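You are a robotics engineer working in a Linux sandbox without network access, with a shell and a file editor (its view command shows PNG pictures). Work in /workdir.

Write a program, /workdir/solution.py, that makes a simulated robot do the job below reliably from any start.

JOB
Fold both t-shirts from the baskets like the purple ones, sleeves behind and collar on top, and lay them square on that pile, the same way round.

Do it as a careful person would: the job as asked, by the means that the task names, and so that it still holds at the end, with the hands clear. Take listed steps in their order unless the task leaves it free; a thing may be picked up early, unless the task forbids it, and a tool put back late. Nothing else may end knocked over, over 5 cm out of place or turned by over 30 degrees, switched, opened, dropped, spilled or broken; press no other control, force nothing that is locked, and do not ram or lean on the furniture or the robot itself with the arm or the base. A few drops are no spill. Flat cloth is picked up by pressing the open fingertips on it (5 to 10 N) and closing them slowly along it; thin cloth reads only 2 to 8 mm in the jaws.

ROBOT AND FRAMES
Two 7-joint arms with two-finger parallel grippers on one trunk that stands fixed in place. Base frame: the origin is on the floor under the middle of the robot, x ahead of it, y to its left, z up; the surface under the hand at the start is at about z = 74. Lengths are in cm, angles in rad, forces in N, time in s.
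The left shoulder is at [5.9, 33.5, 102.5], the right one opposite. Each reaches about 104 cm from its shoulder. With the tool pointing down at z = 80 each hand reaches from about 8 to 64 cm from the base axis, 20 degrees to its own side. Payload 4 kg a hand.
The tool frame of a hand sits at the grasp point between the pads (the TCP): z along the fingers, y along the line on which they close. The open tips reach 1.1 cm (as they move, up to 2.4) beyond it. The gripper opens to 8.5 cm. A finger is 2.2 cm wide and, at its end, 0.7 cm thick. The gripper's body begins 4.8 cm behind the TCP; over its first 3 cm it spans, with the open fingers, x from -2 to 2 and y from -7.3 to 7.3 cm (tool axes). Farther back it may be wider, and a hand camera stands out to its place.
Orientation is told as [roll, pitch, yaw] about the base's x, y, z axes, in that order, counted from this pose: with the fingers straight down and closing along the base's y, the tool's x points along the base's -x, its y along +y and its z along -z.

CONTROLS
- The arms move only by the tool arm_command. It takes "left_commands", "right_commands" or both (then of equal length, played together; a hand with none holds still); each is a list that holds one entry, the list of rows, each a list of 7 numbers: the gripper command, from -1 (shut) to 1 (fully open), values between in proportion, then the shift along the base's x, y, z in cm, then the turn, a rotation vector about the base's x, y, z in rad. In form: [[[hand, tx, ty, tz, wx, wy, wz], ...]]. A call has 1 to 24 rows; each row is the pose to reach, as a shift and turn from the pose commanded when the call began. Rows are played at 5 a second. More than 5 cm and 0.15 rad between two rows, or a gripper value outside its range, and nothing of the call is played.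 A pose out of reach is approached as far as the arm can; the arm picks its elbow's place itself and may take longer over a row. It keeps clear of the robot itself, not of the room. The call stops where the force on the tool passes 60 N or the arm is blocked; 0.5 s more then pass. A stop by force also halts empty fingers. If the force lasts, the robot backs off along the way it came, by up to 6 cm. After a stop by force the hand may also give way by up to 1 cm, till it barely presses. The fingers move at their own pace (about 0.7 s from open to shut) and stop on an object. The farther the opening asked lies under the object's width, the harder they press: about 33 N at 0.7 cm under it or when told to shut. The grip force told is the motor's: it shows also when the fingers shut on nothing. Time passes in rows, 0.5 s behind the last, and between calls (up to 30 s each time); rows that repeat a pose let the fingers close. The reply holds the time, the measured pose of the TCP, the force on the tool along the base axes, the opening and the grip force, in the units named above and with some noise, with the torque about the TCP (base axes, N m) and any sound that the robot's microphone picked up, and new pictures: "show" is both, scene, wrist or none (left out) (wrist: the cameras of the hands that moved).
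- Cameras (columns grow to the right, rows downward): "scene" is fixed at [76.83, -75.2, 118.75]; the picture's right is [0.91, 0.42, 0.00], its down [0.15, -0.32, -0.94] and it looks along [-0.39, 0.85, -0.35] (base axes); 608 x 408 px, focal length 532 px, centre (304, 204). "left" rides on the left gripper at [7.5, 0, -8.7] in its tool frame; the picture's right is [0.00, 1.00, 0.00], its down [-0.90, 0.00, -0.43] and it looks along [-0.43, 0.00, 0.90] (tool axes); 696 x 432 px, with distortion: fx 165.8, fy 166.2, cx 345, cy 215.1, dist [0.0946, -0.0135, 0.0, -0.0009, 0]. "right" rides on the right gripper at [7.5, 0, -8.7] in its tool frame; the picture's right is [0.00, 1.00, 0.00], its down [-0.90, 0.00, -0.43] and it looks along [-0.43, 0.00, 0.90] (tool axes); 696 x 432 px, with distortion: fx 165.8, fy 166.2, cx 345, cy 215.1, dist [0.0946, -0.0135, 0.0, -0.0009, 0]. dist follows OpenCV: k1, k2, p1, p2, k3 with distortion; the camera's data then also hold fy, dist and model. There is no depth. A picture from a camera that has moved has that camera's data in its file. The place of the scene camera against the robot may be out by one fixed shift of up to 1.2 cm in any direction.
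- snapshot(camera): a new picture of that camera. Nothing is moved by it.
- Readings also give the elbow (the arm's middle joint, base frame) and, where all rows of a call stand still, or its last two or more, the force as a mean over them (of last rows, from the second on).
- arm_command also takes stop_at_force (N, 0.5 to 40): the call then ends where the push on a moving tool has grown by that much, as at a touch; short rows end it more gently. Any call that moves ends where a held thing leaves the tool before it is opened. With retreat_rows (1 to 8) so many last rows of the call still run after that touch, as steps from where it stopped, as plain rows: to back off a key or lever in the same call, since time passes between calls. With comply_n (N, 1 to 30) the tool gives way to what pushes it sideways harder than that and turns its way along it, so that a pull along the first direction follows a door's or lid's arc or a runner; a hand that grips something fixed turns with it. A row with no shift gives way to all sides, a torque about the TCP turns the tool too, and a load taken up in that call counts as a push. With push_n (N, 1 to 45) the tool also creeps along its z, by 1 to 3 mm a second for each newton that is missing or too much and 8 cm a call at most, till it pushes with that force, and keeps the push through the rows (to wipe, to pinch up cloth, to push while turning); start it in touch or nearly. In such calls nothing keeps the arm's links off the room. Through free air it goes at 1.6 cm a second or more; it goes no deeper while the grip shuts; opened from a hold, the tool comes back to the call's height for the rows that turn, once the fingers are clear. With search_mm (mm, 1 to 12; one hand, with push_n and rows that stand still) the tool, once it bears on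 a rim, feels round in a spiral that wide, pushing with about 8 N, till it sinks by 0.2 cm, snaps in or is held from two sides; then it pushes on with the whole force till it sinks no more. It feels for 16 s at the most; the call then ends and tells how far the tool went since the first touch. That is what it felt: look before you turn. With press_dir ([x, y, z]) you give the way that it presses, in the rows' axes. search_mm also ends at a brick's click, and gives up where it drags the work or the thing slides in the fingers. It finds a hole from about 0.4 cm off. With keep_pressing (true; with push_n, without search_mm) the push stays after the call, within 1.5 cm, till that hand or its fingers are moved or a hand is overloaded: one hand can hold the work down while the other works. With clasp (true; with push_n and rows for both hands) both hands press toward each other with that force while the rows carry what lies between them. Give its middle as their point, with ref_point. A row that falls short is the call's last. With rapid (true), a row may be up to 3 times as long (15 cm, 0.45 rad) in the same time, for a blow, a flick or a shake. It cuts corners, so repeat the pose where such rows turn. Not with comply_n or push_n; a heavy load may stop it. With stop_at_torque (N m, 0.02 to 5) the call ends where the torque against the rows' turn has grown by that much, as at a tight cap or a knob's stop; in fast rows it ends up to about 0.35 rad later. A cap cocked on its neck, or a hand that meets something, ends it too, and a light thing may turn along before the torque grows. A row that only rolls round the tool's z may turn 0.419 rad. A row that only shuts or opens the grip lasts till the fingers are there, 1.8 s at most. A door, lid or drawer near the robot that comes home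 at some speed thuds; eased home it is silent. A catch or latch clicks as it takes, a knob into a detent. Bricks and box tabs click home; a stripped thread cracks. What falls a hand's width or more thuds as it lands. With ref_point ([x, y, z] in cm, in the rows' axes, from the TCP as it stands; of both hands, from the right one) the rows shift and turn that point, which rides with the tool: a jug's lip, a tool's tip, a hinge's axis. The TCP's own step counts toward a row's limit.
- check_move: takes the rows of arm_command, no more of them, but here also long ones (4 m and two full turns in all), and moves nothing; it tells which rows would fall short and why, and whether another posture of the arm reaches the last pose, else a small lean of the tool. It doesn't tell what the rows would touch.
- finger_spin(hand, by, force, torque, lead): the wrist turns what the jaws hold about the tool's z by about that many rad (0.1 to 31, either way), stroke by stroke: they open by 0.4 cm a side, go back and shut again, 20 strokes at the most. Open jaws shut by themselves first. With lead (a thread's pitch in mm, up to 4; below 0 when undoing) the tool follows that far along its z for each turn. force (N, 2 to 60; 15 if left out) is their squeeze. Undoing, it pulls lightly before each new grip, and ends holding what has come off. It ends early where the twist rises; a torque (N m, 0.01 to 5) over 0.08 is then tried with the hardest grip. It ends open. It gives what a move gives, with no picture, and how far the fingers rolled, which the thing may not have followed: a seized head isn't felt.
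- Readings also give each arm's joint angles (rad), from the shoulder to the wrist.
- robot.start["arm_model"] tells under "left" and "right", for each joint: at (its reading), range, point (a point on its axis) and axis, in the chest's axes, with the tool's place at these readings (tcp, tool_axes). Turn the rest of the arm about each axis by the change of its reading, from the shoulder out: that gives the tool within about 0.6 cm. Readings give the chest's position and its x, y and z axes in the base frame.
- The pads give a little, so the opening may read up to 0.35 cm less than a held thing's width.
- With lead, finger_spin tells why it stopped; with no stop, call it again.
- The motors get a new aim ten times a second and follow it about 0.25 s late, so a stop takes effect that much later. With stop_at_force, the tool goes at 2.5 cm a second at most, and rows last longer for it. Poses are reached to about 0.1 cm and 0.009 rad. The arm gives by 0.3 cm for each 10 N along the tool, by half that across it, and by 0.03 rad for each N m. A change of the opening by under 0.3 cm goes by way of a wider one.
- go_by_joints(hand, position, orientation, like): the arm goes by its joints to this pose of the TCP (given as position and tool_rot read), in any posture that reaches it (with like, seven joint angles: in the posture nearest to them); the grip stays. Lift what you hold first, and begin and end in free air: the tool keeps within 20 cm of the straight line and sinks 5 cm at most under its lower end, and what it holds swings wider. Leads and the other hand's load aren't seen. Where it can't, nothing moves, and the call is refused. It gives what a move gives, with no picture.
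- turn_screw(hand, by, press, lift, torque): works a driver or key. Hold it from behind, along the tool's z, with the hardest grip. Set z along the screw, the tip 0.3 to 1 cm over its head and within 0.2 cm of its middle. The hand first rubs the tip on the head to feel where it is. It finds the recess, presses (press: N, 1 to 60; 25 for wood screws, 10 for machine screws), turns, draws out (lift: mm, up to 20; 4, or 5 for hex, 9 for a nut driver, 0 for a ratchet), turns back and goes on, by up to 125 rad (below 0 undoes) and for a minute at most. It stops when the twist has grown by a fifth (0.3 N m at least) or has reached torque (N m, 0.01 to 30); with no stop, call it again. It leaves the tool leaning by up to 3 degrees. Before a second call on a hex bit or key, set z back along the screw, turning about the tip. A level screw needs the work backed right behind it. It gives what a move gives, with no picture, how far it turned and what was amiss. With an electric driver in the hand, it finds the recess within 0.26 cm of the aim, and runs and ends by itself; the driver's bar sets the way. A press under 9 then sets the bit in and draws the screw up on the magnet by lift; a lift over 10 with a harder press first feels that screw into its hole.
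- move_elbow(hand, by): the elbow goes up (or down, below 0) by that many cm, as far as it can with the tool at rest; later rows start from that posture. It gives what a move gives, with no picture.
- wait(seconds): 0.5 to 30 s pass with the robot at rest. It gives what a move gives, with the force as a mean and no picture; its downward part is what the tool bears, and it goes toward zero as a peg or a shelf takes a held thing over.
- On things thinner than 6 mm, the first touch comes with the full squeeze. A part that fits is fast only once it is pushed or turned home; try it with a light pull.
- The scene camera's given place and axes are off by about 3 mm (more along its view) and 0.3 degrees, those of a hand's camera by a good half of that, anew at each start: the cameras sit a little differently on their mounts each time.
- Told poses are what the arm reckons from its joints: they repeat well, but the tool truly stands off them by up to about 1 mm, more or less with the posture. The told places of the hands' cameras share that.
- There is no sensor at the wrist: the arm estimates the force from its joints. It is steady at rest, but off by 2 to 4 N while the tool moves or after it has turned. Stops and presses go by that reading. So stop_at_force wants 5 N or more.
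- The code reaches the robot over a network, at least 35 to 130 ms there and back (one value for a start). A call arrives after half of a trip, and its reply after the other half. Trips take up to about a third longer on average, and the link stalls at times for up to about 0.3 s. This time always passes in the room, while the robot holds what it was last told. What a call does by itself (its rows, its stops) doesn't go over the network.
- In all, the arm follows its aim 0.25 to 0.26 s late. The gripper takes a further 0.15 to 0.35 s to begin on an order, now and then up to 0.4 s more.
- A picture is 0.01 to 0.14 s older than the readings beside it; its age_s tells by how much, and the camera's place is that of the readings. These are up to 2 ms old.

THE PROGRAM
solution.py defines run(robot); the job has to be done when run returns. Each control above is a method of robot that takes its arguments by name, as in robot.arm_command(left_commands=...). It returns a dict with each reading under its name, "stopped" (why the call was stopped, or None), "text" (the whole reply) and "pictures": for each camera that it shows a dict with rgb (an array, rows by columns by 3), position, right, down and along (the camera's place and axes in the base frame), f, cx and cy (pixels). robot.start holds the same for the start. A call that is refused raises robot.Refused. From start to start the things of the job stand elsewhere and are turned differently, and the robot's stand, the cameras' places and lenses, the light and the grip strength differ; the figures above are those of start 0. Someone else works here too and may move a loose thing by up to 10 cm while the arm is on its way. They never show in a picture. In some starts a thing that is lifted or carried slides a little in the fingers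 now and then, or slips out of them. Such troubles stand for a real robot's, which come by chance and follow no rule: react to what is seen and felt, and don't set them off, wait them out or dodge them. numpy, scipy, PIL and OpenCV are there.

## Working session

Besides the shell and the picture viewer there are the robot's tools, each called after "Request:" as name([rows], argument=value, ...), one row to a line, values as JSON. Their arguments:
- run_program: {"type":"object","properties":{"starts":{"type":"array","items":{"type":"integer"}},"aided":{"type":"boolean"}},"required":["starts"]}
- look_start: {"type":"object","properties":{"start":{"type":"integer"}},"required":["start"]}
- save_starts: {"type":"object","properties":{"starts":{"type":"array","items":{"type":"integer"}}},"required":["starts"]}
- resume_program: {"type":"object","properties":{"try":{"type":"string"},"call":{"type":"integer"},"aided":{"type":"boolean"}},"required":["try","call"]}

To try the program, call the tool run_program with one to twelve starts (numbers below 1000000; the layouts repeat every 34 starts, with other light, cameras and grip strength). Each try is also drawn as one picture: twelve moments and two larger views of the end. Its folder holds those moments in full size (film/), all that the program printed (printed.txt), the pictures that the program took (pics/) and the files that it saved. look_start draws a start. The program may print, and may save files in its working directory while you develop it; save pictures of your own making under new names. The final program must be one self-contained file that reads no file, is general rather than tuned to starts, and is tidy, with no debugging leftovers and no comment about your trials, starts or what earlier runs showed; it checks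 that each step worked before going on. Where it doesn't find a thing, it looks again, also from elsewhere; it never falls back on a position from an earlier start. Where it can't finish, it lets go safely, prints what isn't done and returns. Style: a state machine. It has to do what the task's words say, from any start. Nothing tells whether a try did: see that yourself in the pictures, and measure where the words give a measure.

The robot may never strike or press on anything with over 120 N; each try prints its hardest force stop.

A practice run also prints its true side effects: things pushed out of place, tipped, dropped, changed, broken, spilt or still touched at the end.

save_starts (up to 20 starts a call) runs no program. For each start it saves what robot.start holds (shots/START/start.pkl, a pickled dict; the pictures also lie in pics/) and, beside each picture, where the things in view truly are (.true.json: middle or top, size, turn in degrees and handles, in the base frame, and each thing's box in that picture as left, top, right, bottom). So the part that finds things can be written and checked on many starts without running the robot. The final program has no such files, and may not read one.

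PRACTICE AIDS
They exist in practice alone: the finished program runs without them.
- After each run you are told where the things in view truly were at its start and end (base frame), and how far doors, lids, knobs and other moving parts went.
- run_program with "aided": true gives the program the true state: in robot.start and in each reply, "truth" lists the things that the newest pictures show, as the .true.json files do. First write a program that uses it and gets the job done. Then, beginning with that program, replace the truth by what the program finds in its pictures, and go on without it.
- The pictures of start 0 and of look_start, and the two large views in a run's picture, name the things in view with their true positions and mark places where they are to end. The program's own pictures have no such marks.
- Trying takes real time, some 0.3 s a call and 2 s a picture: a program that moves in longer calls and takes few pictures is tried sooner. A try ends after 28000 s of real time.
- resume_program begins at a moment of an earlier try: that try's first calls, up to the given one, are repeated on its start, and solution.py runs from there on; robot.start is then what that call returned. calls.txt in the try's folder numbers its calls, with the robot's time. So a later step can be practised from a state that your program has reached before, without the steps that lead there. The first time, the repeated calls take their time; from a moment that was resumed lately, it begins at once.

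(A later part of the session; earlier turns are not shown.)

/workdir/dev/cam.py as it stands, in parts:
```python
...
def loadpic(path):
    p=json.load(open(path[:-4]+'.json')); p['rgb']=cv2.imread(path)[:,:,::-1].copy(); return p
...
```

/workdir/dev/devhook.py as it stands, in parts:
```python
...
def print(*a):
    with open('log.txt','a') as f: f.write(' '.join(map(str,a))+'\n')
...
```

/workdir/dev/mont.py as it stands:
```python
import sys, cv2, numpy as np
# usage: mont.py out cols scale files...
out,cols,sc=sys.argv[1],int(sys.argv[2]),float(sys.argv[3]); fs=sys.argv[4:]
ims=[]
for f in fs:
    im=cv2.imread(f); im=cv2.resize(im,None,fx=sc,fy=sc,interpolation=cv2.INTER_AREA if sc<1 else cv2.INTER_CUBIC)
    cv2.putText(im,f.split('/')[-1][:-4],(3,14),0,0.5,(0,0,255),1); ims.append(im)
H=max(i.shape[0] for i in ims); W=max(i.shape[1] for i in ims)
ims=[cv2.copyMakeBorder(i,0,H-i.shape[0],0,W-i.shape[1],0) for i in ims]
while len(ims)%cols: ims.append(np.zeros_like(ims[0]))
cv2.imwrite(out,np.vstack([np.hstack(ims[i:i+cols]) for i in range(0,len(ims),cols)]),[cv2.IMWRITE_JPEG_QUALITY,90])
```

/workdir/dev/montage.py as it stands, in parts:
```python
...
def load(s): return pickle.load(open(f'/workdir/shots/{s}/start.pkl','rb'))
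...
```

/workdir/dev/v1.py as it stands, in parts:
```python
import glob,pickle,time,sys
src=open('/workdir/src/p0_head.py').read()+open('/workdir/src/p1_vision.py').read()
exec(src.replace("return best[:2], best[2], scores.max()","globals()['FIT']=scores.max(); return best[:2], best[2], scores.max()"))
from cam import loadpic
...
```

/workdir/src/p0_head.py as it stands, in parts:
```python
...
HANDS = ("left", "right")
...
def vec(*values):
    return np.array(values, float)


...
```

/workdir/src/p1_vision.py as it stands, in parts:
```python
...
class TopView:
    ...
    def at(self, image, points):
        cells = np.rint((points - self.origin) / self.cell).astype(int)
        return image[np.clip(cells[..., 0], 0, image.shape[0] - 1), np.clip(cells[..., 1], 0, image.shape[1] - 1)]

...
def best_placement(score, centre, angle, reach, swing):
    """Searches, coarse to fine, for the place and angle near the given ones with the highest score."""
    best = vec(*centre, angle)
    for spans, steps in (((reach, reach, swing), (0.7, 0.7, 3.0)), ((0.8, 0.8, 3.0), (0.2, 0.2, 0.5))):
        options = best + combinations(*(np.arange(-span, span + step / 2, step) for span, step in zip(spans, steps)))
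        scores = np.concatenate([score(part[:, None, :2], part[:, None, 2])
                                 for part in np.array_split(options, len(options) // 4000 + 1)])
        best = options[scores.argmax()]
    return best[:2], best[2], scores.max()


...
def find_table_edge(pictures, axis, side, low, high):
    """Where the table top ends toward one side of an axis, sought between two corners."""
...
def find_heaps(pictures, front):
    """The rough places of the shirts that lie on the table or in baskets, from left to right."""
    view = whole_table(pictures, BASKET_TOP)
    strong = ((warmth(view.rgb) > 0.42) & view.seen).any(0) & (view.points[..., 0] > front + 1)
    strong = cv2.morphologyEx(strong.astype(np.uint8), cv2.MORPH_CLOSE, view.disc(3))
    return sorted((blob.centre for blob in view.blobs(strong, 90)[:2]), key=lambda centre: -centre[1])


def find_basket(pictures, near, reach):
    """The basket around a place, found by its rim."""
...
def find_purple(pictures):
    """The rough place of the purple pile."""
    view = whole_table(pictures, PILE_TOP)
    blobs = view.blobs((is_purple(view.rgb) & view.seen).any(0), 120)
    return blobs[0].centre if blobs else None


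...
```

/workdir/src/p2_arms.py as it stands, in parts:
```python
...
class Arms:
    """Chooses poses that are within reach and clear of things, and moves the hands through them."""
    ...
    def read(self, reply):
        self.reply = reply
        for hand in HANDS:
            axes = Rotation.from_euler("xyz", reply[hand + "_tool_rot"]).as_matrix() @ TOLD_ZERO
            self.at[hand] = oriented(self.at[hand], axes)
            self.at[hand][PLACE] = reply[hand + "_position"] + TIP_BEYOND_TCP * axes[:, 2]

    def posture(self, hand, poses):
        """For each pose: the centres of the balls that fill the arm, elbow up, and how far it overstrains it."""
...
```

Request:
run_program(starts=[382,392,404,383,401,381,391,378], aided=true)

```text
start 382: the program ran to its end; ended at 96 s after 94 calls; force stops 0; side effects: none; picture: runs/014_start382/film.png
truly, at the start (base frame, cm): yellow t-shirt middle [59.6, 65.6, 77.0], its own corners (two of the hem, then the upper outer ends) [[57.8, 66.4, 74.5], [61.2, 60.6, 74.5], [63.4, 56.9, 74.9], [53.1, 73.0, 74.5]], the middle of its top edge [59.6, 54.1, 74.5], 24% lying open; orange t-shirt middle [72.2, -6.8, 77.0], its own corners (two of the hem, then the upper outer ends) [[74.0, -7.6, 74.5], [70.8, -1.7, 74.5], [68.8, 2.0, 74.9], [78.6, -14.3, 74.5]], the middle of its top edge [72.6, 4.7, 74.5], 24% lying open; cream basket middle [60.3, 64.0, 76.0], turned -90.0 degrees
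truly, at the end (base frame, cm): yellow t-shirt middle [59.6, 65.6, 77.0], its own corners (two of the hem, then the upper outer ends) [[57.8, 66.4, 74.5], [61.2, 60.6, 74.5], [63.4, 56.9, 74.9], [53.1, 73.0, 74.5]], the middle of its top edge [59.6, 54.1, 74.5], 24% lying open; orange t-shirt middle [71.9, -7.0, 76.9], its own corners (two of the hem, then the upper outer ends) [[73.6, -7.8, 74.5], [70.4, -1.8, 74.5], [68.3, 1.9, 74.9], [78.3, -14.5, 74.5]], the middle of its top edge [72.2, 4.5, 74.5], 24% lying open; cream basket middle [60.3, 64.0, 76.0], turned -90.0 degrees; grey basket middle [71.2, -5.4, 76.0], turned -92.0 degrees; folded purple t-shirt middle [90.2, 64.3, 77.1], turned -89.0 degrees
truly, parts that move: pink kit box inner wall turns from 90 (shut) to 0 (open) degrees: 0 at the start, 0 to 0 on the way, 0 at the end; pink kit box wall top turns from 90 (shut) to 0 (open) degrees: -0 at the start, -0 to -0 on the way, -0 at the end; pink kit box front wall turns from 90 (shut) to 0 (open) degrees: -0 at the start, -0 to -0 on the way, -0 at the end; pink kit box right front ear turns from 90 (shut) to 0 (open) degrees: -0 at the start, -0 to -0 on the way, -0 at the end; pink kit box left front ear turns from 90 (shut) to 0 (open) degrees: -0 at the start, -0 to -0 on the way, -0 at the end; pink kit box left side turns from 90 (shut) to 0 (open) degrees: -0 at the start, -0 to -0 on the way, -0 at the end; pink kit box right side turns from 90 (shut) to 0 (open) degrees: -0 at the start, -0 to -0 on the way, -0 at the end; pink kit box back wall turns from 90 (shut) to 0 (open) degrees: -0 at the start, -0 to -0 on the way, -0 at the end

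start 392: the program ran to its end; ended at 98 s after 79 calls; force stops 0; side effects: none; picture: runs/014_start392/film.png
truly, at the start (base frame, cm): yellow t-shirt middle [64.7, 53.4, 77.0], its own corners (two of the hem, then the upper outer ends) [[63.0, 54.3, 74.5], [66.0, 48.2, 74.5], [67.9, 44.5, 74.9], [58.6, 61.1, 74.5]], the middle of its top edge [63.9, 41.9, 74.5], 24% lying open; orange t-shirt middle [86.4, -27.2, 77.0], its own corners (two of the hem, then the upper outer ends) [[88.2, -27.9, 74.5], [84.5, -22.2, 74.5], [82.2, -18.7, 74.9], [93.3, -34.2, 74.5]], the middle of its top edge [85.8, -15.7, 74.5], 24% lying open; cream basket middle [65.3, 51.8, 76.0], turned -94.0 degrees
truly, at the end (base frame, cm): yellow t-shirt middle [64.7, 53.4, 77.0], its own corners (two of the hem, then the upper outer ends) [[63.0, 54.3, 74.5], [66.0, 48.2, 74.5], [67.9, 44.5, 74.9], [58.6, 61.1, 74.5]], the middle of its top edge [63.9, 41.9, 74.5], 24% lying open; orange t-shirt middle [86.1, -26.5, 76.9], its own corners (two of the hem, then the upper outer ends) [[87.8, -27.2, 74.5], [84.2, -21.5, 74.5], [81.9, -17.9, 75.0], [92.9, -33.6, 74.5]], the middle of its top edge [85.6, -15.0, 74.5], 24% lying open; cream basket middle [65.3, 51.8, 76.0], turned -94.0 degrees; grey basket middle [85.3, -24.9, 76.0], turned -88.0 degrees; pink kit box inner wall middle [66.2, -48.1, 74.1], turned to 0.0 degrees (shut 90.0, open 0.0)
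truly, parts that move: pink kit box inner wall turns from 90 (shut) to 0 (open) degrees: 0 at the start, 0 to 0 on the way, 0 at the end; pink kit box left front ear turns from 90 (shut) to 0 (open) degrees: -0 at the start, -0 to -0 on the way, -0 at the end; pink kit box wall top turns from 90 (shut) to 0 (open) degrees: -0 at the start, -0 to -0 on the way, -0 at the end; pink kit box front wall turns from 90 (shut) to 0 (open) degrees: -0 at the start, -0 to -0 on the way, -0 at the end; pink kit box right front ear turns from 90 (shut) to 0 (open) degrees: -0 at the start, -0 to -0 on the way, -0 at the end; pink kit box right side turns from 90 (shut) to 0 (open) degrees: -0 at the start, -0 to -0 on the way, -0 at the end

start 404: the program ran to its end; ended at 66 s after 57 calls; force stops 0; side effects: none; picture: runs/014_start404/film.png
truly, at the start (base frame, cm): yellow t-shirt middle [36.0, 80.0, 77.0], its own corners (two of the hem, then the upper outer ends) [[34.1, 80.5, 74.5], [38.4, 75.3, 74.5], [41.1, 72.0, 74.9], [28.3, 86.2, 74.5]], the middle of its top edge [37.8, 68.7, 74.5], 24% lying open; orange t-shirt middle [41.0, 8.3, 77.0], its own corners (two of the hem, then the upper outer ends) [[42.7, 7.6, 74.5], [39.3, 13.4, 74.5], [37.1, 17.0, 74.9], [47.6, 1.1, 74.5]], the middle of its top edge [40.9, 19.8, 74.5], 24% lying open; grey basket middle [40.2, 9.9, 76.0], turned -90.0 degrees; cream basket middle [37.0, 78.6, 76.0], turned -81.0 degrees; pink kit box inner wall middle [36.2, -18.1, 74.1], turned to 0.0 degrees (shut 90.0, open 0.0); pink kit box wall top middle [36.2, -20.9, 74.1], turned to -0.0 degrees (shut 90.0, open 0.0); folded purple t-shirt middle [64.5, 79.5, 77.1], turned -89.0 degrees; pink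 kit box front wall middle [36.2, -23.8, 74.1], turned to -0.0 degrees (shut 90.0, open 0.0); pink kit box left front ear middle [46.4, -23.7, 74.1], turned to -0.0 degrees (shut 90.0, open 0.0); pink kit box right front ear middle [26.0, -23.7, 74.1], turned to -0.0 degrees (shut 90.0, open 0.0)
truly, at the end (base frame, cm): yellow t-shirt middle [36.0, 80.0, 77.0], its own corners (two of the hem, then the upper outer ends) [[34.1, 80.5, 74.5], [38.4, 75.3, 74.5], [41.1, 72.0, 74.9], [28.3, 86.2, 74.5]], the middle of its top edge [37.8, 68.7, 74.5], 24% lying open; orange t-shirt middle [41.0, 8.4, 76.9], its own corners (two of the hem, then the upper outer ends) [[42.8, 7.7, 74.5], [39.3, 13.5, 74.5], [37.2, 17.2, 74.9], [47.6, 1.2, 74.5]], the middle of its top edge [41.0, 20.0, 74.5], 24% lying open; cream basket middle [37.0, 78.6, 76.0], turned -81.0 degrees; grey basket middle [40.3, 10.1, 76.0], turned -90.0 degrees; folded purple t-shirt middle [63.6, 79.5, 77.1], turned -85.0 degrees; folded purple t-shirt middle [65.1, 79.7, 75.0], turned -88.0 degrees
truly, parts that move: pink kit box inner wall turns from 90 (shut) to 0 (open) degrees: 0 at the start, 0 to 0 on the way, 0 at the end; pink kit box wall top turns from 90 (shut) to 0 (open) degrees: -0 at the start, -0 to -0 on the way, -0 at the end; pink kit box front wall turns from 90 (shut) to 0 (open) degrees: -0 at the start, -0 to -0 on the way, -0 at the end; pink kit box left front ear turns from 90 (shut) to 0 (open) degrees: -0 at the start, -0 to -0 on the way, -0 at the end; pink kit box right front ear turns from 90 (shut) to 0 (open) degrees: -0 at the start, -0 to -0 on the way, -0 at the end; pink kit box right side turns from 90 (shut) to 0 (open) degrees: -0 at the start, -0 to -0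 on the way, -0 at the end; pink kit box left side turns from 90 (shut) to 0 (open) degrees: -0 at the start, -0 to -0 on the way, -0 at the end

start 383: the program ran to its end; ended at 62 s after 46 calls; force stops 0; side effects: none; picture: runs/014_start383/film.png
truly, at the start (base frame, cm): yellow t-shirt middle [58.3, 34.6, 77.0], its own corners (two of the hem, then the upper outer ends) [[56.5, 35.4, 74.5], [59.9, 29.6, 74.5], [62.1, 25.9, 74.9], [51.6, 41.9, 74.5]], the middle of its top edge [58.3, 23.1, 74.5], 24% lying open; orange t-shirt middle [69.0, -36.3, 77.0], its own corners (two of the hem, then the upper outer ends) [[70.1, -37.8, 74.5], [70.2, -31.1, 74.5], [70.2, -26.8, 74.9], [70.9, -45.9, 74.5]], the middle of its top edge [74.9, -26.4, 74.5], 24% lying open; cream basket middle [59.0, 33.0, 76.0], turned -90.0 degrees; folded purple t-shirt middle [84.5, 29.6, 77.1], turned -89.0 degrees; grey basket middle [69.2, -34.5, 76.0], turned -121.0 degrees
truly, at the end (base frame, cm): yellow t-shirt middle [58.3, 34.6, 77.0], its own corners (two of the hem, then the upper outer ends) [[56.5, 35.4, 74.5], [59.9, 29.6, 74.5], [62.1, 25.9, 74.9], [51.6, 41.9, 74.5]], the middle of its top edge [58.3, 23.1, 74.5], 24% lying open; orange t-shirt middle [69.2, -36.4, 76.9], its own corners (two of the hem, then the upper outer ends) [[70.2, -38.0, 74.5], [70.4, -31.2, 74.5], [70.4, -26.9, 74.9], [71.0, -46.0, 74.5]], the middle of its top edge [75.1, -26.5, 74.5], 24% lying open; grey basket middle [69.3, -34.6, 76.0], turned -121.0 degrees; cream basket middle [59.0, 33.0, 76.0], turned -90.0 degrees; folded purple t-shirt middle [85.7, 29.5, 77.1], turned -90.0 degrees
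truly, parts that move: pink kit box inner wall turns from 90 (shut) to 0 (open) degrees: 0 at the start, 0 to 0 on the way, 0 at the end; pink kit box wall top turns from 90 (shut) to 0 (open) degrees: -0 at the start, -0 to -0 on the way, -0 at the end; pink kit box front wall turns from 90 (shut) to 0 (open) degrees: -0 at the start, -0 to -0 on the way, -0 at the end

start 401: the program ran to its end; ended at 23 s after 14 calls; force stops 1, the hardest at 60 N; side effects: none; picture: runs/014_start401/film.png
truly, at the start (base frame, cm): yellow t-shirt middle [60.1, 35.9, 77.0], its own corners (two of the hem, then the upper outer ends) [[58.6, 37.0, 74.5], [60.7, 30.6, 74.5], [62.0, 26.6, 74.9], [55.3, 44.4, 74.5]], the middle of its top edge [57.7, 24.6, 74.5], 24% lying open; orange t-shirt middle [81.8, -40.6, 77.0], its own corners (two of the hem, then the upper outer ends) [[82.9, -42.1, 74.5], [82.7, -35.4, 74.5], [82.6, -31.2, 74.9], [84.1, -50.2, 74.5]], the middle of its top edge [87.2, -30.5, 74.5], 24% lying open; cream basket middle [60.5, 34.2, 76.0], turned -102.0 degrees
truly, at the end (base frame, cm): yellow t-shirt middle [60.1, 35.9, 77.0], its own corners (two of the hem, then the upper outer ends) [[58.6, 37.0, 74.5], [60.7, 30.6, 74.5], [62.0, 26.6, 74.9], [55.3, 44.4, 74.5]], the middle of its top edge [57.7, 24.6, 74.5], 24% lying open; orange t-shirt middle [60.0, -44.9, 76.9], its own corners (two of the hem, then the upper outer ends) [[61.7, -45.6, 74.5], [58.2, -39.8, 74.5], [56.1, -36.2, 74.9], [66.6, -52.2, 74.5]], the middle of its top edge [59.9, -33.4, 74.5], 24% lying open; folded purple t-shirt middle [89.5, 34.6, 77.1], turned -89.0 degrees; folded purple t-shirt middle [90.5, 35.0, 75.0], turned -91.0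 degrees; cream basket middle [60.5, 34.2, 76.0], turned -102.0 degrees
truly, parts that move: pink kit box inner wall turns from 90 (shut) to 0 (open) degrees: 0 at the start, 0 to 0 on the way, 0 at the end; pink kit box wall top turns from 90 (shut) to 0 (open) degrees: -0 at the start, -0 to -0 on the way, -0 at the end; pink kit box front wall turns from 90 (shut) to 0 (open) degrees: -0 at the start, -0 to -0 on the way, -0 at the end; pink kit box right front ear turns from 90 (shut) to 0 (open) degrees: -0 at the start, -0 to -0 on the way, -0 at the end; pink kit box left front ear turns from 90 (shut) to 0 (open) degrees: -0 at the start, -0 to -0 on the way, -0 at the end

start 381: the program ran to its end; ended at 13 s after 13 calls; force stops 0; side effects: none; picture: runs/014_start381/film.png
truly, at the start (base frame, cm): yellow t-shirt middle [38.1, 72.6, 77.0], its own corners (two of the hem, then the upper outer ends) [[36.4, 73.3, 74.5], [39.8, 67.5, 74.5], [42.0, 63.9, 74.9], [31.5, 79.8, 74.5]], the middle of its top edge [38.2, 61.1, 74.5], 24% lying open; orange t-shirt middle [36.6, 5.3, 77.0], its own corners (two of the hem, then the upper outer ends) [[38.4, 4.6, 74.5], [34.7, 10.3, 74.5], [32.4, 13.8, 74.9], [43.4, -1.7, 74.5]], the middle of its top edge [36.0, 16.8, 74.5], 24% lying open; cream basket middle [38.9, 71.0, 76.0], turned -90.0 degrees; grey basket middle [35.8, 6.9, 76.0], turned -88.0 degrees; folded purple t-shirt middle [64.5, 69.5, 77.1], turned -89.0 degrees; folded purple t-shirt middle [65.5, 69.9, 75.0], turned -91.0 degrees
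truly, at the end (base frame, cm): yellow t-shirt middle [38.1, 72.6, 77.0], its own corners (two of the hem, then the upper outer ends) [[36.4, 73.3, 74.5], [39.8, 67.5, 74.5], [42.0, 63.9, 74.9], [31.5, 79.8, 74.5]], the middle of its top edge [38.2, 61.1, 74.5], 24% lying open; orange t-shirt middle [36.6, 5.3, 77.0], its own corners (two of the hem, then the upper outer ends) [[38.4, 4.6, 74.5], [34.7, 10.3, 74.5], [32.4, 13.8, 74.9], [43.4, -1.7, 74.5]], the middle of its top edge [36.0, 16.8, 74.5], 24% lying open; folded purple t-shirt middle [64.5, 69.5, 77.1], turned -89.0 degrees; folded purple t-shirt middle [65.5, 69.9, 75.0], turned -91.0 degrees; bead pot middle [54.2, -34.0, 74.8], turned -90.0 degrees; pink kit box left front ear middle [46.4, -33.7, 74.1], turned to -0.0 degrees (shut 90.0, open 0.0); bead pot middle [54.2, -41.5, 74.8], turned -90.0 degrees; cream basket middle [38.9, 71.0, 76.0], turned -90.0 degrees; pink kit box inner wall middle [36.2, -28.1, 74.1], turned to 0.0 degrees (shut 90.0, open 0.0); leaflet middle [69.9, -51.0, 87.3], turned -90.0 degrees
truly, parts that move: pink kit box left front ear turns from 90 (shut) to 0 (open) degrees: -0 at the start, -0 to -0 on the way, -0 at the end; pink kit box inner wall turns from 90 (shut) to 0 (open) degrees: 0 at the start, 0 to 0 on the way, 0 at the end

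start 391: the program ran to its end; ended at 14 s after 13 calls; force stops 0; side effects: none; picture: runs/014_start391/film.png
truly, at the start (base frame, cm): yellow t-shirt middle [59.0, 58.1, 77.0], its own corners (two of the hem, then the upper outer ends) [[57.3, 58.8, 74.5], [60.8, 53.1, 74.5], [63.1, 49.5, 74.9], [52.3, 65.2, 74.5]], the middle of its top edge [59.4, 46.6, 74.5], 24% lying open; orange t-shirt middle [81.1, -17.4, 77.0], its own corners (two of the hem, then the upper outer ends) [[82.4, -18.8, 74.5], [81.9, -12.1, 74.5], [81.6, -7.9, 74.9], [83.8, -26.8, 74.5]], the middle of its top edge [86.2, -7.0, 74.5], 24% lying open; cream basket middle [59.8, 56.5, 76.0], turned -89.0 degrees
truly, at the end (base frame, cm): yellow t-shirt middle [59.0, 58.1, 77.0], its own corners (two of the hem, then the upper outer ends) [[57.3, 58.8, 74.5], [60.8, 53.1, 74.5], [63.1, 49.5, 74.9], [52.3, 65.2, 74.5]], the middle of its top edge [59.4, 46.6, 74.5], 24% lying open; orange t-shirt middle [81.1, -17.4, 77.0], its own corners (two of the hem, then the upper outer ends) [[82.4, -18.8, 74.5], [81.9, -12.1, 74.5], [81.6, -7.9, 74.9], [83.8, -26.8, 74.5]], the middle of its top edge [86.2, -7.0, 74.5], 24% lying open; cream basket middle [59.8, 56.5, 76.0], turned -89.0 degrees; pink kit box inner wall middle [61.2, -43.1, 74.1], turned to 0.0 degrees (shut 90.0, open 0.0); pink kit box wall top middle [61.2, -45.9, 74.1], turned to -0.0 degrees (shut 90.0, open 0.0); grey basket middle [81.2, -15.6, 76.0], turned -116.0 degrees; pink kit box front wall middle [61.2, -48.8, 74.1], turned to -0.0 degrees (shut 90.0, open 0.0); pink kit box right front ear middle [51.0, -48.7, 74.1], turned to -0.0 degrees (shut 90.0, open 0.0); pink kit box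 left front ear middle [71.4, -48.7, 74.1], turned to -0.0 degrees (shut 90.0, open 0.0)
truly, parts that move: pink kit box inner wall turns from 90 (shut) to 0 (open) degrees: 0 at the start, 0 to 0 on the way, 0 at the end; pink kit box wall top turns from 90 (shut) to 0 (open) degrees: -0 at the start, -0 to -0 on the way, -0 at the end; pink kit box front wall turns from 90 (shut) to 0 (open) degrees: -0 at the start, -0 to -0 on the way, -0 at the end; pink kit box right front ear turns from 90 (shut) to 0 (open) degrees: -0 at the start, -0 to -0 on the way, -0 at the end; pink kit box left front ear turns from 90 (shut) to 0 (open) degrees: -0 at the start, -0 to -0 on the way, -0 at the end

start 378: the program ran to its end; ended at 14 s after 13 calls; force stops 0; side effects: none; picture: runs/014_start378/film.png
truly, at the start (base frame, cm): yellow t-shirt middle [39.0, 36.3, 77.0], its own corners (two of the hem, then the upper outer ends) [[37.4, 37.2, 74.5], [40.2, 31.1, 74.5], [42.1, 27.3, 74.9], [33.1, 44.1, 74.5]], the middle of its top edge [38.0, 24.8, 74.5], 24% lying open; orange t-shirt middle [50.0, -33.1, 77.0], its own corners (two of the hem, then the upper outer ends) [[51.6, -34.2, 74.5], [49.4, -27.8, 74.5], [48.1, -23.8, 74.9], [55.0, -41.5, 74.5]], the middle of its top edge [52.3, -21.8, 74.5], 23% lying open; cream basket middle [39.6, 34.6, 76.0], turned -95.0 degrees; grey basket middle [49.6, -31.3, 76.0], turned -102.0 degrees; folded purple t-shirt middle [69.5, 34.5, 77.1], turned -89.0 degrees; folded purple t-shirt middle [70.5, 34.9, 75.0], turned -91.0 degrees
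truly, at the end (base frame, cm): yellow t-shirt middle [39.0, 36.3, 77.0], its own corners (two of the hem, then the upper outer ends) [[37.4, 37.2, 74.5], [40.2, 31.1, 74.5], [42.1, 27.3, 74.9], [33.1, 44.1, 74.5]], the middle of its top edge [38.0, 24.8, 74.5], 24% lying open; orange t-shirt middle [50.0, -33.1, 77.0], its own corners (two of the hem, then the upper outer ends) [[51.6, -34.2, 74.5], [49.4, -27.8, 74.5], [48.1, -23.8, 74.9], [55.0, -41.5, 74.5]], the middle of its top edge [52.3, -21.8, 74.5], 23% lying open; folded purple t-shirt middle [69.5, 34.5, 77.1], turned -89.0 degrees; folded purple t-shirt middle [70.5, 34.9, 75.0], turned -91.0 degrees; grey basket middle [49.6, -31.3, 76.0], turned -102.0 degrees; cream basket middle [39.6, 34.6, 76.0], turned -95.0 degrees
```

```bash
cd /workdir/runs; cut -c1-330 014_start382/log.txt; for s in 401 381 391 378; do echo == $s; grep -v "^{" 014_start$s/log.txt | cut -c1-300; done
```

```text
[survey] #4 t=6.2 real=12 | [57.1, 50.9, 108.2] F[0.4, 1.1, -1.9] w8.51 | [57.1, -3.1, 108.2] F[-0.1, -1.2, -0.3] w8.51
44.5 84.25 Box(centre=array([89.74862183, 65.04233738]), angle=np.float64(0.0), size=(22.9, 18.9), top=78.2) {'left': Box(centre=array([60.675     , 64.21493902]), angle=np.float64(0.0), size=(23.5, 28.0), top=78.0), 'right': Box(centre=array([71.20806452, -5.17580645]), angle=np.float64(-2.0), size=(23.5, 28.0), top=78.0)}
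{'stopped': None, 'text': 'every row is in reach', 'every row is in reach': '', 'truth': [{'name': 'yellow t-shirt', 'centre': [59.6, 65.6, 77.0], 'corners': [[49.8, 74.8, 75.1], [56.2, 54.7, 75.2], [70.7, 62.1, 74.9], [65.9, 73.5, 77.5]], 'top_z': 81.7, 'own_corners': [[57.8, 66.4, 74.5], [61.2, 60.6, 74.5], [63.4, 56.9, 74.9],
   !! 6 check_move None ['right hand would fall short: row 1 (row 1: joint 4 at its end (1 is at the shoulder); short by 51.4 cm and 0.0 rad; no clear posture reaches the last pose from here)']
{'stopped': None, 'text': 'right hand would fall short: row 1 (row 1: joint 4 at its end (1 is at the shoulder); short by 51.4 cm and 0.0 rad; no clear posture reaches the last pose from here)', 'right hand would fall short': 'row 1 (row 1: joint 4 at its end (1 is at the shoulder); short by 51.4 cm and 0.0 rad; no clear posture
   !! 7 check_move None ['right hand would fall short: row 1 (row 1: joint 4 at its end (1 is at the shoulder); short by 32.0 cm and 0.0 rad; no clear posture reaches the last pose from here)']
{'stopped': None, 'text': 'right hand would fall short: row 1 (row 1: joint 4 at its end (1 is at the shoulder); short by 32.0 cm and 0.0 rad; no clear posture reaches the last pose from here)', 'right hand would fall short': 'row 1 (row 1: joint 4 at its end (1 is at the shoulder); short by 32.0 cm and 0.0 rad; no clear posture
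[room] #13 t=17.4 real=87 | [57.1, 50.9, 108.2] F[0.0, 1.7, -2.0] w8.51 | [50.6, -7.9, 108.2] F[-0.7, -1.1, 0.2] w8.51
Box(centre=array([ 60.1       , -11.88506098]), angle=np.float64(0.5), size=(23.5, 28.0), top=78.0) {'name': 'grey basket', 'centre': [60.0, -11.9, 76.0], 'size': [28.0, 23.5, 4.0], 'yaw': -90.0, 'tilt': 0, 'foot_top_z': [74.0, 78.0]}
shift 49.46396248578655
   pile 18 exp [89.7 57. ] 0.0 est [90.  57.9] -2.0 true [([90.9, 57.4, 75.0], -1.0, 0), ([89.9, 57.0, 77.1], 2.0, 0)] [[90, 68, 75, 57, -18, 76, 0], [62, 25, 104, 28, 32, 49, 8]] [[1.2, 2.8, 2.3], [-0.4, 0.6, -0.1]]
   pile 22 exp [90.2 49.9] 0.0 est [90.8 51. ] 7.0 true [([91.9, 51.2, 75.0], 5.0, 0), ([90.7, 50.4, 77.1], 8.0, 0)] [[89, 61, 75, 48, -24, 74, 0], [64, 20, 104, 27, 31, 49, 8]] [[0.2, 3.7, 1.6], [-0.9, -0.9, 1.5]]
   pile 26 exp [89.7 42.8] 0.0 est [89.7 43.9] -7.5 true [([90.5, 42.8, 75.0], -7.0, 0), ([89.6, 43.1, 77.1], -4.0, 0)] [[94, 53, 75, 51, -24, 75, 0], [64, 13, 104, 27, 31, 49, 8]] [[-1.2, 2.3, -0.4], [-1.4, -1.1, 0.4]]
   pile 30 exp [90.1 35.8] 0.0 est [91.1 37.9] 10.5 true [([92.2, 38.1, 75.0], 10.0, 0), ([91.1, 37.2, 77.1], 12.0, 0)] [[86, 46, 75, 33, -21, 75, 0], [64, 6, 104, 27, 31, 50, 8]] [[0.9, 1.9, 1.6], [-0.6, -0.7, 0.7]]
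   pile 34 exp [90.5 29.6] 2.5 est [90.5 30.5] 0.0 true [([91.7, 29.9, 75.0], -2.0, 0), ([90.7, 30.0, 77.1], 1.0, 0)] [[94, 40, 75, 37, -19, 77, 0], [64, 0, 104, 27, 31, 49, 8]] [[1.0, 2.2, 1.0], [-1.2, -1.6, -0.4]]
   pile 38 exp [90.1 22.5] 0.0 est [91.1 23.9] 0.0 true [([92.3, 23.5, 75.0], 2.0, 0), ([91.1, 23.2, 77.1], 4.0, 0)] [[91, 33, 75, 33, -21, 75, 0], [64, -7, 104, 27, 31, 49, 8]] [[0.4, 4.8, 3.9], [-0.2, -0.3, 0.4]]
   pile 42 exp [89.8 15.9] 0.0 est [91.2 16.8] 4.5 true [([92.0, 16.7, 75.0], 4.0, 0), ([90.9, 16.4, 77.1], 6.0, 0)] [[91, 26, 75, 33, -21, 75, 0], [64, -14, 104, 27, 31, 49, 8]] [[0.5, 4.2, 2.5], [0.2, -0.4, 0.7]]
   pile 46 exp [91.  15.7] 3.4 est [91.2 16.6] 2.9 true [([92.0, 16.3, 75.0], 4.0, 0), ([90.8, 16.0, 77.1], 6.0, 0)] [[94, 26, 75, 34, -19, 79, 0], [65, -14, 104, 27, 31, 49, 8]] [[0.3, 3.7, 0.5], [1.3, -1.4, -0.7]]
   pile 50 exp [90.9 15.6] 1.9 est [90.9 16.5] -0.1 true [([92.0, 16.1, 75.0], 3.0, 0), ([90.8, 15.9, 77.1], 5.0, 0)] [[95, 26, 75, 33, -20, 77, 0], [65, -14, 104, 27, 31, 49, 8]] [[0.4, 2.3, 0.8], [-2.0, -1.2, 1.1]]
   pile 54 exp [90.6 15.6] 0.0 est [91.  16.5] 1.5 true [([92.0, 16.1, 75.0], 3.0, 0), ([90.8, 15.8, 77.1], 5.0, 0)] [[93, 26, 75, 33, -21, 75, 0], [65, -14, 104, 27, 31, 49, 8]] [[0.0, 3.0, 0.1], [-1.1, -2.0, 0.0]]
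   pile 58 exp [90.8 15.6] 0.6 est [90.8 16.1] 4.6 true [([92.0, 16.0, 75.0], 3.0, 0), ([90.8, 15.7, 77.1], 5.0, 0)] [[95, 26, 75, 34, -21, 76, 0], [65, -14, 104, 27, 31, 49, 8]] [[0.7, 1.6, 0.3], [0.6, -0.7, -0.1]]
[fetched] #59 t=55.0 real=166 | [93.3, 28.6, 87.0] F[0.0, 2.6, 0.2] w0.0 | [63.8, -15.6, 105.8] F[-0.6, -0.7, -0.4] w8.51
   pile 65 exp [91.3 24.2] 0.0 est [91.5 24.4] -10.5 true [([93.3, 22.3, 75.0], -10.0, 0), ([92.4, 23.1, 77.1], -8.0, 0)] [[88, 14, 75, 36, 21, -75, 0], [65, -26, 104, 23, 44, 63, 8]] [[0.9, -1.7, 1.7], [0.4, -2.9, -0.4]]
   pile 69 exp [90.6 32.7] -2.5 est [92.1 33.1] 0.0 true [([93.7, 32.1, 75.0], -3.0, 0), ([92.7, 32.3, 77.1], -2.0, 0)] [[94, 22, 75, 40, 19, -78, 0], [65, -17, 104, 23, 44, 63, 8]] [[1.6, -1.5, 0.6], [0.8, -1.9, 0.0]]
   pile 73 exp [91.2 41.1] 0.0 est [93.3 41.1] -6.5 true [([93.9, 39.6, 75.0], -9.0, 0), ([92.9, 40.6, 77.1], -7.0, 0)] [[92, 30, 75, 33, 21, -75, 0], [65, -9, 104, 23, 44, 62, 8]] [[0.3, -1.2, 1.5], [-0.4, -0.6, 0.4]]
   pile 77 exp [91.8 49.3] 0.0 est [92.2 49.1] 1.5 true [([92.9, 49.2, 75.0], 4.0, 0), ([91.7, 48.9, 77.1], 6.0, 0)] [[96, 39, 75, 36, 21, -75, 0], [66, -1, 104, 23, 44, 63, 8]] [[1.9, -1.3, -0.1], [-0.1, -1.1, 0.2]]
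   pile 81 exp [91.  57.1] 0.0 est [91.5 56.7] 0.0 true [([92.2, 56.7, 75.0], 0.0, 0), ([91.1, 56.6, 77.1], 2.0, 0)] [[92, 46, 75, 33, 21, -75, 0], [65, 7, 104, 23, 44, 63, 8]] [[0.6, -0.5, -1.1], [0.3, -2.1, 0.0]]
   pile 85 exp [89.8 64.7] 0.0 est [90.3 64.9] 0.0 true [([91.3, 64.1, 75.0], -1.0, 0), ([90.2, 64.3, 77.1], 1.0, 0)] [[92, 54, 75, 33, 21, -75, 0], [64, 15, 104, 23, 44, 63, 8]] [[0.5, -2.4, 0.3], [0.4, -1.0, -0.4]]
[returned] #86 t=81.3 real=215 | [90.6, 51.8, 87.0] F[-0.2, -0.4, 0.4] w0.0 | [62.9, 13.1, 105.5] F[0.1, -0.3, -0.8] w8.51
[restored] #92 t=92.2 real=235 | [90.6, 51.7, 86.9] F[0.3, -0.8, 0.2] w0.0 | [62.4, -1.2, 108.0] F[-0.9, 0.2, -0.2] w8.48
Box(centre=array([71.30806452, -5.47580645]), angle=np.float64(-2.0), size=(23.5, 28.0), top=78.0) {'name': 'grey basket', 'centre': [71.2, -5.4, 76.0], 'size': [28.0, 23.5, 4.0], 'yaw': -92.0, 'tilt': 0, 'foot_top_z': [74.0, 78.0]}
[([91.3, 64.1, 75.0], -1.0, 0), ([90.2, 64.3, 77.1], 1.0, 0)]
[end] #94 t=95.7 real=238 | [60.8, 57.1, 108.2] F[0.7, -0.1, 0.7] w8.51 | [62.4, -1.2, 108.1] F[-1.1, 0.3, -0.7] w8.48
== 401
[survey] #4 t=6.3 real=11 | [56.6, 24.6, 108.2] F[1.0, 0.7, -0.2] w8.51 | [56.6, -16.5, 108.1] F[-0.3, 0.0, 2.3] w8.51
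44.0 55.0 Box(centre=array([89.61778992, 34.94213722]), angle=np.float64(0.0), size=(22.9, 18.9), top=78.2) {'left': Box(centre=array([59.94481383, 34.9418883 ]), angle=np.float64(-12.5), size=(23.5, 28.0), top=78.0), 'right': Box(centre=array([ 81.72750504, -38.50107599]), angle=np.float64(-29.5), 
   !! 6 check_move None ['right hand would fall short: row 1 (row 1: joint 4 at its end (1 is at the shoulder); short by 46.2 cm and 0.0 rad; no clear posture reaches the last pose from here)']
   !! 7 check_move None ['right hand would fall short: row 1 (row 1: the arm would meet the other arm; short by 10.6 cm and 0.0 rad; no clear posture reaches the last pose from here; it does with the tool turned by [0.489, 0.0, 0.192] rad about the base axes)']
[room] #13 t=18.4 real=101 | [56.6, 24.6, 108.2] F[0.3, 1.8, -1.1] w8.51 | [50.1, -39.3, 108.2] F[-0.3, 0.2, 2.0] w8.51
Box(centre=array([ 59.1       , -42.86942127]), angle=np.float64(0.0), size=(23.5, 28.0), top=78.0) {'name': 'grey basket', 'centre': [59.2, -43.3, 76.0], 'size': [28.0, 23.5, 4.0], 'yaw': -90.0, 'tilt': 0, 'foot_top_z': [74.0, 78.0]}
shift 19.88537525884597
   !! 14 arm_command stopped in row 14 (left hand): the force on the tool passed its limit at 60 N (the readings are from after the stop); the commanded pose is now the measured one []
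Traceback (most recent call last):
  File "solution.py", line 712, in run
    job.slide_pile(replace(home,centre=home.centre-vec(0,shift))); r.log('fetched')
    ~~~~~~~~~~~~~~^^^^^^^^^^^^^^^^^^^^^^^^^^^^^^^^^^^^^^^^^^^^^^^
  File "solution.py", line 642, in slide_pile
    arms.move(arms.way_to(start, self.safe_height()))
    ~~~~~~~~~^^^^^^^^^^^^^^^^^^^^^^^^^^^^^^^^^^^^^^^^
  File "solution.py", line 469, in move
    raise Trouble(reply["stopped"])
<run_path>.Trouble: stopped in row 14 (left hand): the force on the tool passed its limit at 60 N (the readings are from after the stop); the commanded pose is now the measured one

[exc] #14 t=22.8 real=105 | [88.4, 46.9, 86.8] F[0.9, 1.2, 0.4] w1.41 | [62.5, 3.7, 105.7] F[-1.2, -0.7, 2.4] w8.51
== 381
Traceback (most recent call last):
  File "solution.py", line 702, in run
    job.survey(); r.log('survey'); log(job.front,job.wall,job.pile,job.baskets)
    ~~~~~~~~~~^^
  File "solution.py", line 532, in survey
    raise Trouble("the pile and the two baskets were not all found")
<run_path>.Trouble: the pile and the two baskets were not all found

[exc] #13 t=12.8 real=29 | [61.6, 55.4, 108.2] F[-6.9, 0.3, 3.5] w8.53 | [61.6, -15.2, 108.3] F[2.0, -2.5, 2.2] w8.53
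== 391
Traceback (most recent call last):
  File "solution.py", line 702, in run
    job.survey(); r.log('survey'); log(job.front,job.wall,job.pile,job.baskets)
    ~~~~~~~~~~^^
  File "solution.py", line 532, in survey
    raise Trouble("the pile and the two baskets were not all found")
<run_path>.Trouble: the pile and the two baskets were not all found

[exc] #13 t=13.5 real=32 | [57.2, 42.8, 108.2] F[1.0, 7.2, -0.9] w8.52 | [57.1, -24.2, 108.2] F[-1.3, 2.5, 0.6] w8.52
== 378
Traceback (most recent call last):
  File "solution.py", line 702, in run
    job.survey(); r.log('survey'); log(job.front,job.wall,job.pile,job.baskets)
    ~~~~~~~~~~^^
  File "solution.py", line 532, in survey
    raise Trouble("the pile and the two baskets were not all found")
<run_path>.Trouble: the pile and the two baskets were not all found

[exc] #13 t=14.2 real=29 | [67.0, 33.9, 108.3] F[-3.8, -1.5, 0.5] w8.52 | [67.1, -28.2, 108.3] F[2.6, 1.1, 4.9] w8.52
```

```bash
cd /workdir/dev; cat > t2.py <<'E'
import pickle,glob,sys
exec(''.join(open(f).read() for f in sorted(glob.glob('/workdir/src/p[012]_*.py'))))
np.set_printoptions(precision=1,suppress=True,linewidth=200)
class R: pass
for s in sys.argv[2:]:
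    r=R(); r.start=pickle.load(open(f'/workdir/shots/{int(s)%34}/start.pkl','rb')); a=Arms(r); print(s,a.shoulder)
    for n,k,kw,rep in pickle.load(open(f'/workdir/runs/{sys.argv[1]}_start{s}/rec.pkl','rb')):
        if k!='arm_command': continue
        a.read(rep); o=f'{n}'
        for h in HANDS:
            B,st=a.posture(h,a.at[h][None]); o+=f" {h[0]} {a.at[h][:6]} el {vec(*rep[h+'_elbow'])} d {vec(*rep[h+'_elbow'])-B[0,22]}"
        print(o,rep['stopped'] and rep['left_joint angles'])
E
python t2.py 014 401 382 | cut -c1-260 | head -30
cat > v4.py <<'E'
import glob,pickle,time,sys
src=open('/workdir/src/p0_head.py').read()+open('/workdir/src/p1_vision.py').read()
exec(src.replace("return best[:2], best[2], scores.max()","globals()['FIT']=scores.max(); return best[:2], best[2], scores.max()"))
from cam import loadpic
for s in (381,391,378):
  L=sorted(glob.glob(f'/workdir/runs/014_start{s}/pics/*_left.png'))[1:]; R=sorted(glob.glob(f'/workdir/runs/014_start{s}/pics/*_right.png'))[1:]
  for l,r in zip(L,R):
    P=[loadpic(l),loadpic(r)]
    x0=find_table_edge(P,0,-1,(0,-80),(70,110)); H=find_heaps(P,x0); pp=find_purple(P)
    print(s,l[-12:],x0,H,pp,[find_basket(P,h,8) is not None for h in H],pp is not None and find_table_edge(P,1,1,(x0+3,pp[1]+7),(x0+68,pp[1]+45)))
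E
python v4.py; cd ..; python dev/mont.py view/a.jpg 2 0.9 runs/014_start381/pics/00[1-4]_*.png runs/014_start391/pics/00[1-4]_*.png  runs/014_start378/pics/00[1-4]_*.png
```

```text
401 {'left': array([  5.8,  33.5, 102.5]), 'right': array([  6. , -33.5, 102.5])}
1 l [  57.    24.9  106.    21.1   -0.1 -352.7] el [ 14.2  27.  143.3] d [-0.7 -4.5 -0.2] r [ 57.  -16.1 105.9  21.4  -0.    7.1] el [ 16.2 -27.5 142.9] d [-0.5  1.2 -0. ] None
2 l [  57.5   24.6  105.9   21.8    0.3 -360.2] el [ 14.4  27.  143.3] d [-0.8 -4.3 -0.1] r [ 57.5 -16.5 105.9  21.9  -0.1   0.1] el [ 16.2 -27.3 142.9] d [-0.6  1.5  0. ] None
8 l [  57.5   24.6  106.    21.9    0.2 -360.2] el [ 14.4  27.  143.3] d [-0.7 -4.3 -0.2] r [ 88.6 -26.4  76.3  23.7 -13.3 -29.6] el [ 45.  -22.  113.9] d [-0.6  3.2 -0.3] None
9 l [  57.5   24.6  106.    21.9    0.2 -360.2] el [ 14.4  27.  143.3] d [-0.7 -4.3 -0.2] r [ 88.5 -26.5  75.9  23.3 -13.  -29.3] el [ 45.1 -22.2 113.6] d [-0.6  3.1 -0.4] None
10 l [  57.5   24.6  105.9   21.9    0.2 -360.2] el [ 14.4  27.  143.3] d [-0.7 -4.3 -0.2] r [ 59.  -29.4  76.1  26.7   0.1  -0.1] el [ 32.4 -29.5 135.1] d [-0.1  1.2  0. ] None
11 l [  57.5   24.6  106.    21.9    0.2 -360.2] el [ 14.4  27.  143.3] d [-0.7 -4.3 -0.2] r [ 59.  -29.5  76.1  27.1  -0.2   0.1] el [ 32.3 -29.1 135.1] d [-0.1  1.5 -0. ] None
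12 l [  57.5   24.6  106.    21.9    0.2 -360.2] el [ 14.4  27.  143.3] d [-0.7 -4.3 -0.2] r [ 51.  -39.3 106.   22.4  -0.   -0.1] el [  8.2 -34.2 144.5] d [-0.1 -0.3 -0. ] None
14 l [  89.6   46.9   84.7   29.7   -1.8 -330.2] el [ 44.2  36.9 119.7] d [ 1.2 -4.5 -0.7] r [ 63.5   4.8 103.8  26.   30.6  49. ] el [ 25.9 -29.7 139.4] d [ 2.7 -4.8 -0.5] [-0.087, 1.141, 0.473, 0.679, -0.705, 0.927, -0.024]
382 {'left': array([  6. ,  33.5, 102.5]), 'right': array([  6.4, -33.3, 102.5])}
1 l [ 57.6  51.  106.   21.   -0.1   7. ] el [ 17.   39.4 142.6] d [-0.3  0.8 -0.1] r [ 57.2  -2.8 106.   21.1   0.    7.4] el [ 15.7 -13.9 138.7] d [-4.9  8.3 -1.8] None
2 l [ 58.   50.9 106.   22.3   0.1   0.4] el [ 16.7  39.4 142.7] d [-0.4  0.9 -0. ] r [ 58.   -3.1 106.   22.    0.1  -0. ] el [ 15.9 -13.6 138.5] d [-4.9  8.6 -2. ] None
8 l [ 58.   50.9 106.   22.3   0.1   0.5] el [ 16.7  39.4 142.7] d [-0.4  1.  -0.1] r [71.6  8.6 75.8 14.8 -0.7 -2. ] el [ 35.4  -4.9 113.4] d [-3.2  4.4 -1.8] None
9 l [ 58.   50.9 106.   22.3   0.1   0.5] el [ 16.7  39.4 142.7] d [-0.4  1.  -0.1] r [71.7  8.6 75.9 15.1 -0.6 -2.2] el [ 35.2  -4.8 113.6] d [-3.3  4.6 -1.8] None
10 l [ 58.1  50.9 106.   22.3   0.1   0.5] el [ 16.7  39.4 142.7] d [-0.4  1.  -0. ] r [59.5  2.  75.9 15.3  0.1  0.2] el [ 25.6  -4.1 126. ] d [-6.5  8.7 -2.7] None
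11 l [ 58.   50.9 106.   22.3   0.1   0.5] el [ 16.7  39.4 142.7] d [-0.4  1.  -0.1] r [59.5  2.1 76.  15.  -0.1 -0.3] el [ 25.6  -4.  125.8] d [-6.6  8.8 -2.8] None
12 l [ 58.1  50.9 106.   22.3   0.1   0.5] el [ 16.7  39.4 142.7] d [-0.4  1.  -0. ] r [ 51.5  -7.9 106.   21.9   0.5   0.3] el [ 10.1 -19.2 142. ] d [-4.6  7.7 -1.2] None
14 l [89.7 77.1 75.3 56.9 -0.1 29.4] el [ 36.5  61.9 104.5] d [-2.5  2.5 -1.4] r [ 57.8  28.  104.   30.8  34.7  48.8] el [ 18.6  -9.6 135.1] d [-4.1  3.8 -0.7] None
15 l [ 89.8  67.6  75.3  56.7 -17.9  75.7] el [ 37.1  61.3 103.6] d [-2.4  2.4 -1.4] r [ 61.6  24.6 104.   28.4  32.4  49.1] el [ 21.7 -10.7 134.5] d [-3.4  3.7 -0.6] None
19 l [ 89.1  60.6  75.4  48.3 -24.1  74.4] el [ 38.9  59.  106.2] d [-1.9  2.4 -1. ] r [ 64.2  20.  104.1  26.6  31.2  48.9] el [ 23.8 -13.1 135. ] d [-2.6  3.4 -0.5] None
23 l [ 93.6  53.2  75.2  50.9 -23.9  75.3] el [ 41.3  55.6 106.2] d [-2.   3.3 -1.3] r [ 63.6  12.8 104.   26.8  30.8  48.9] el [ 22.5 -17.6 138. ] d [-2.1  3.2 -0.3] None
27 l [ 86.2  46.4  75.3  33.2 -21.1  75.1] el [ 41.9  50.1 116.2] d [-1.   2.2 -0.4] r [ 64.1   5.8 104.   26.9  31.1  49.6] el [ 22.4 -22.2 139.7] d [-1.1  2.2 -0.2] None
31 l [ 94.   40.3  75.3  36.7 -19.4  77.4] el [ 45.6  44.4 111.1] d [-0.3  0.9 -0.3] r [ 64.5  -0.3 104.1  26.9  30.8  49. ] el [ 22.  -25.1 140.6] d [-0.7  2.1 -0.2] None
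35 l [ 90.5  33.2  75.4  33.  -20.9  74.9] el [ 45.1  41.3 115.8] d [-0.2  1.4 -0.2] r [ 64.1  -7.5 103.9  26.7  31.   48.8] el [ 21.3 -28.6 141.4] d [-0.3  1.5 -0.2] None
39 l [ 91.3  26.4  75.2  33.1 -21.1  75.1] el [ 45.7  37.  115.8] d [-0.1  1.  -0. ] r [ 63.9 -14.  104.   26.9  30.8  49.2] el [ 20.7 -30.7 141.8] d [-0.1  1.7 -0.2] None
43 l [ 94.4  26.5  75.3  34.2 -19.1  78.5] el [ 46.8  35.7 112.6] d [ 0.   0.3 -0. ] r [ 64.9 -14.3 103.9  26.6  30.9  49.1] el [ 21.7 -30.7 141.4] d [-0.2  1.8 -0.2] None
47 l [ 94.6  26.4  75.2  33.4 -20.1  76.8] el [ 46.9  36.8 111.5] d [-0.1  1.1 -0.1] r [ 64.9 -14.4 104.1  26.7  31.   49.1] el [ 21.7 -30.8 141.5] d [-0.1  1.7 -0.1] None
51 l [ 93.3  26.1  75.4  33.  -21.   74.8] el [ 46.4  37.4 113.3] d [-0.1  1.6 -0.1] r [ 64.7 -14.4 104.   27.1  31.   49.2] el [ 21.4 -30.9 141.6] d [-0.1  1.6 -0.2] None
55 l [ 94.7  26.2  75.3  33.5 -20.5  75.6] el [ 46.9  37.5 111.1] d [-0.1  1.8 -0.3] r [ 64.8 -14.4 103.9  26.6  31.   49.1] el [ 21.6 -30.8 141.5] d [-0.2  1.7 -0.1] None
59 l [ 94.6  27.8  85.2  33.3 -20.5  75.6] el [ 45.6  37.9 116. ] d [-0.1  1.4 -0.1] r [ 64.8 -14.4 103.9  26.6  31.   49.1] el [ 21.6 -30.8 141.5] d [-0.2  1.7 -0.2] None
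381 004_left.png 46.0 [] [65.38405797 66.64673913] [] 89.25Traceback (most recent call last):
  File "/workdir/dev/v4.py", line 9, in <module>
    x0=find_table_edge(P,0,-1,(0,-80),(70,110)); H=find_heaps(P,x0); pp=find_purple(P)
                                                   ~~~~~~~~~~^^^^^^
  File "<string>", line 226, in find_heaps
TypeError: unsupported operand type(s) for +: 'NoneType' and 'int'
```

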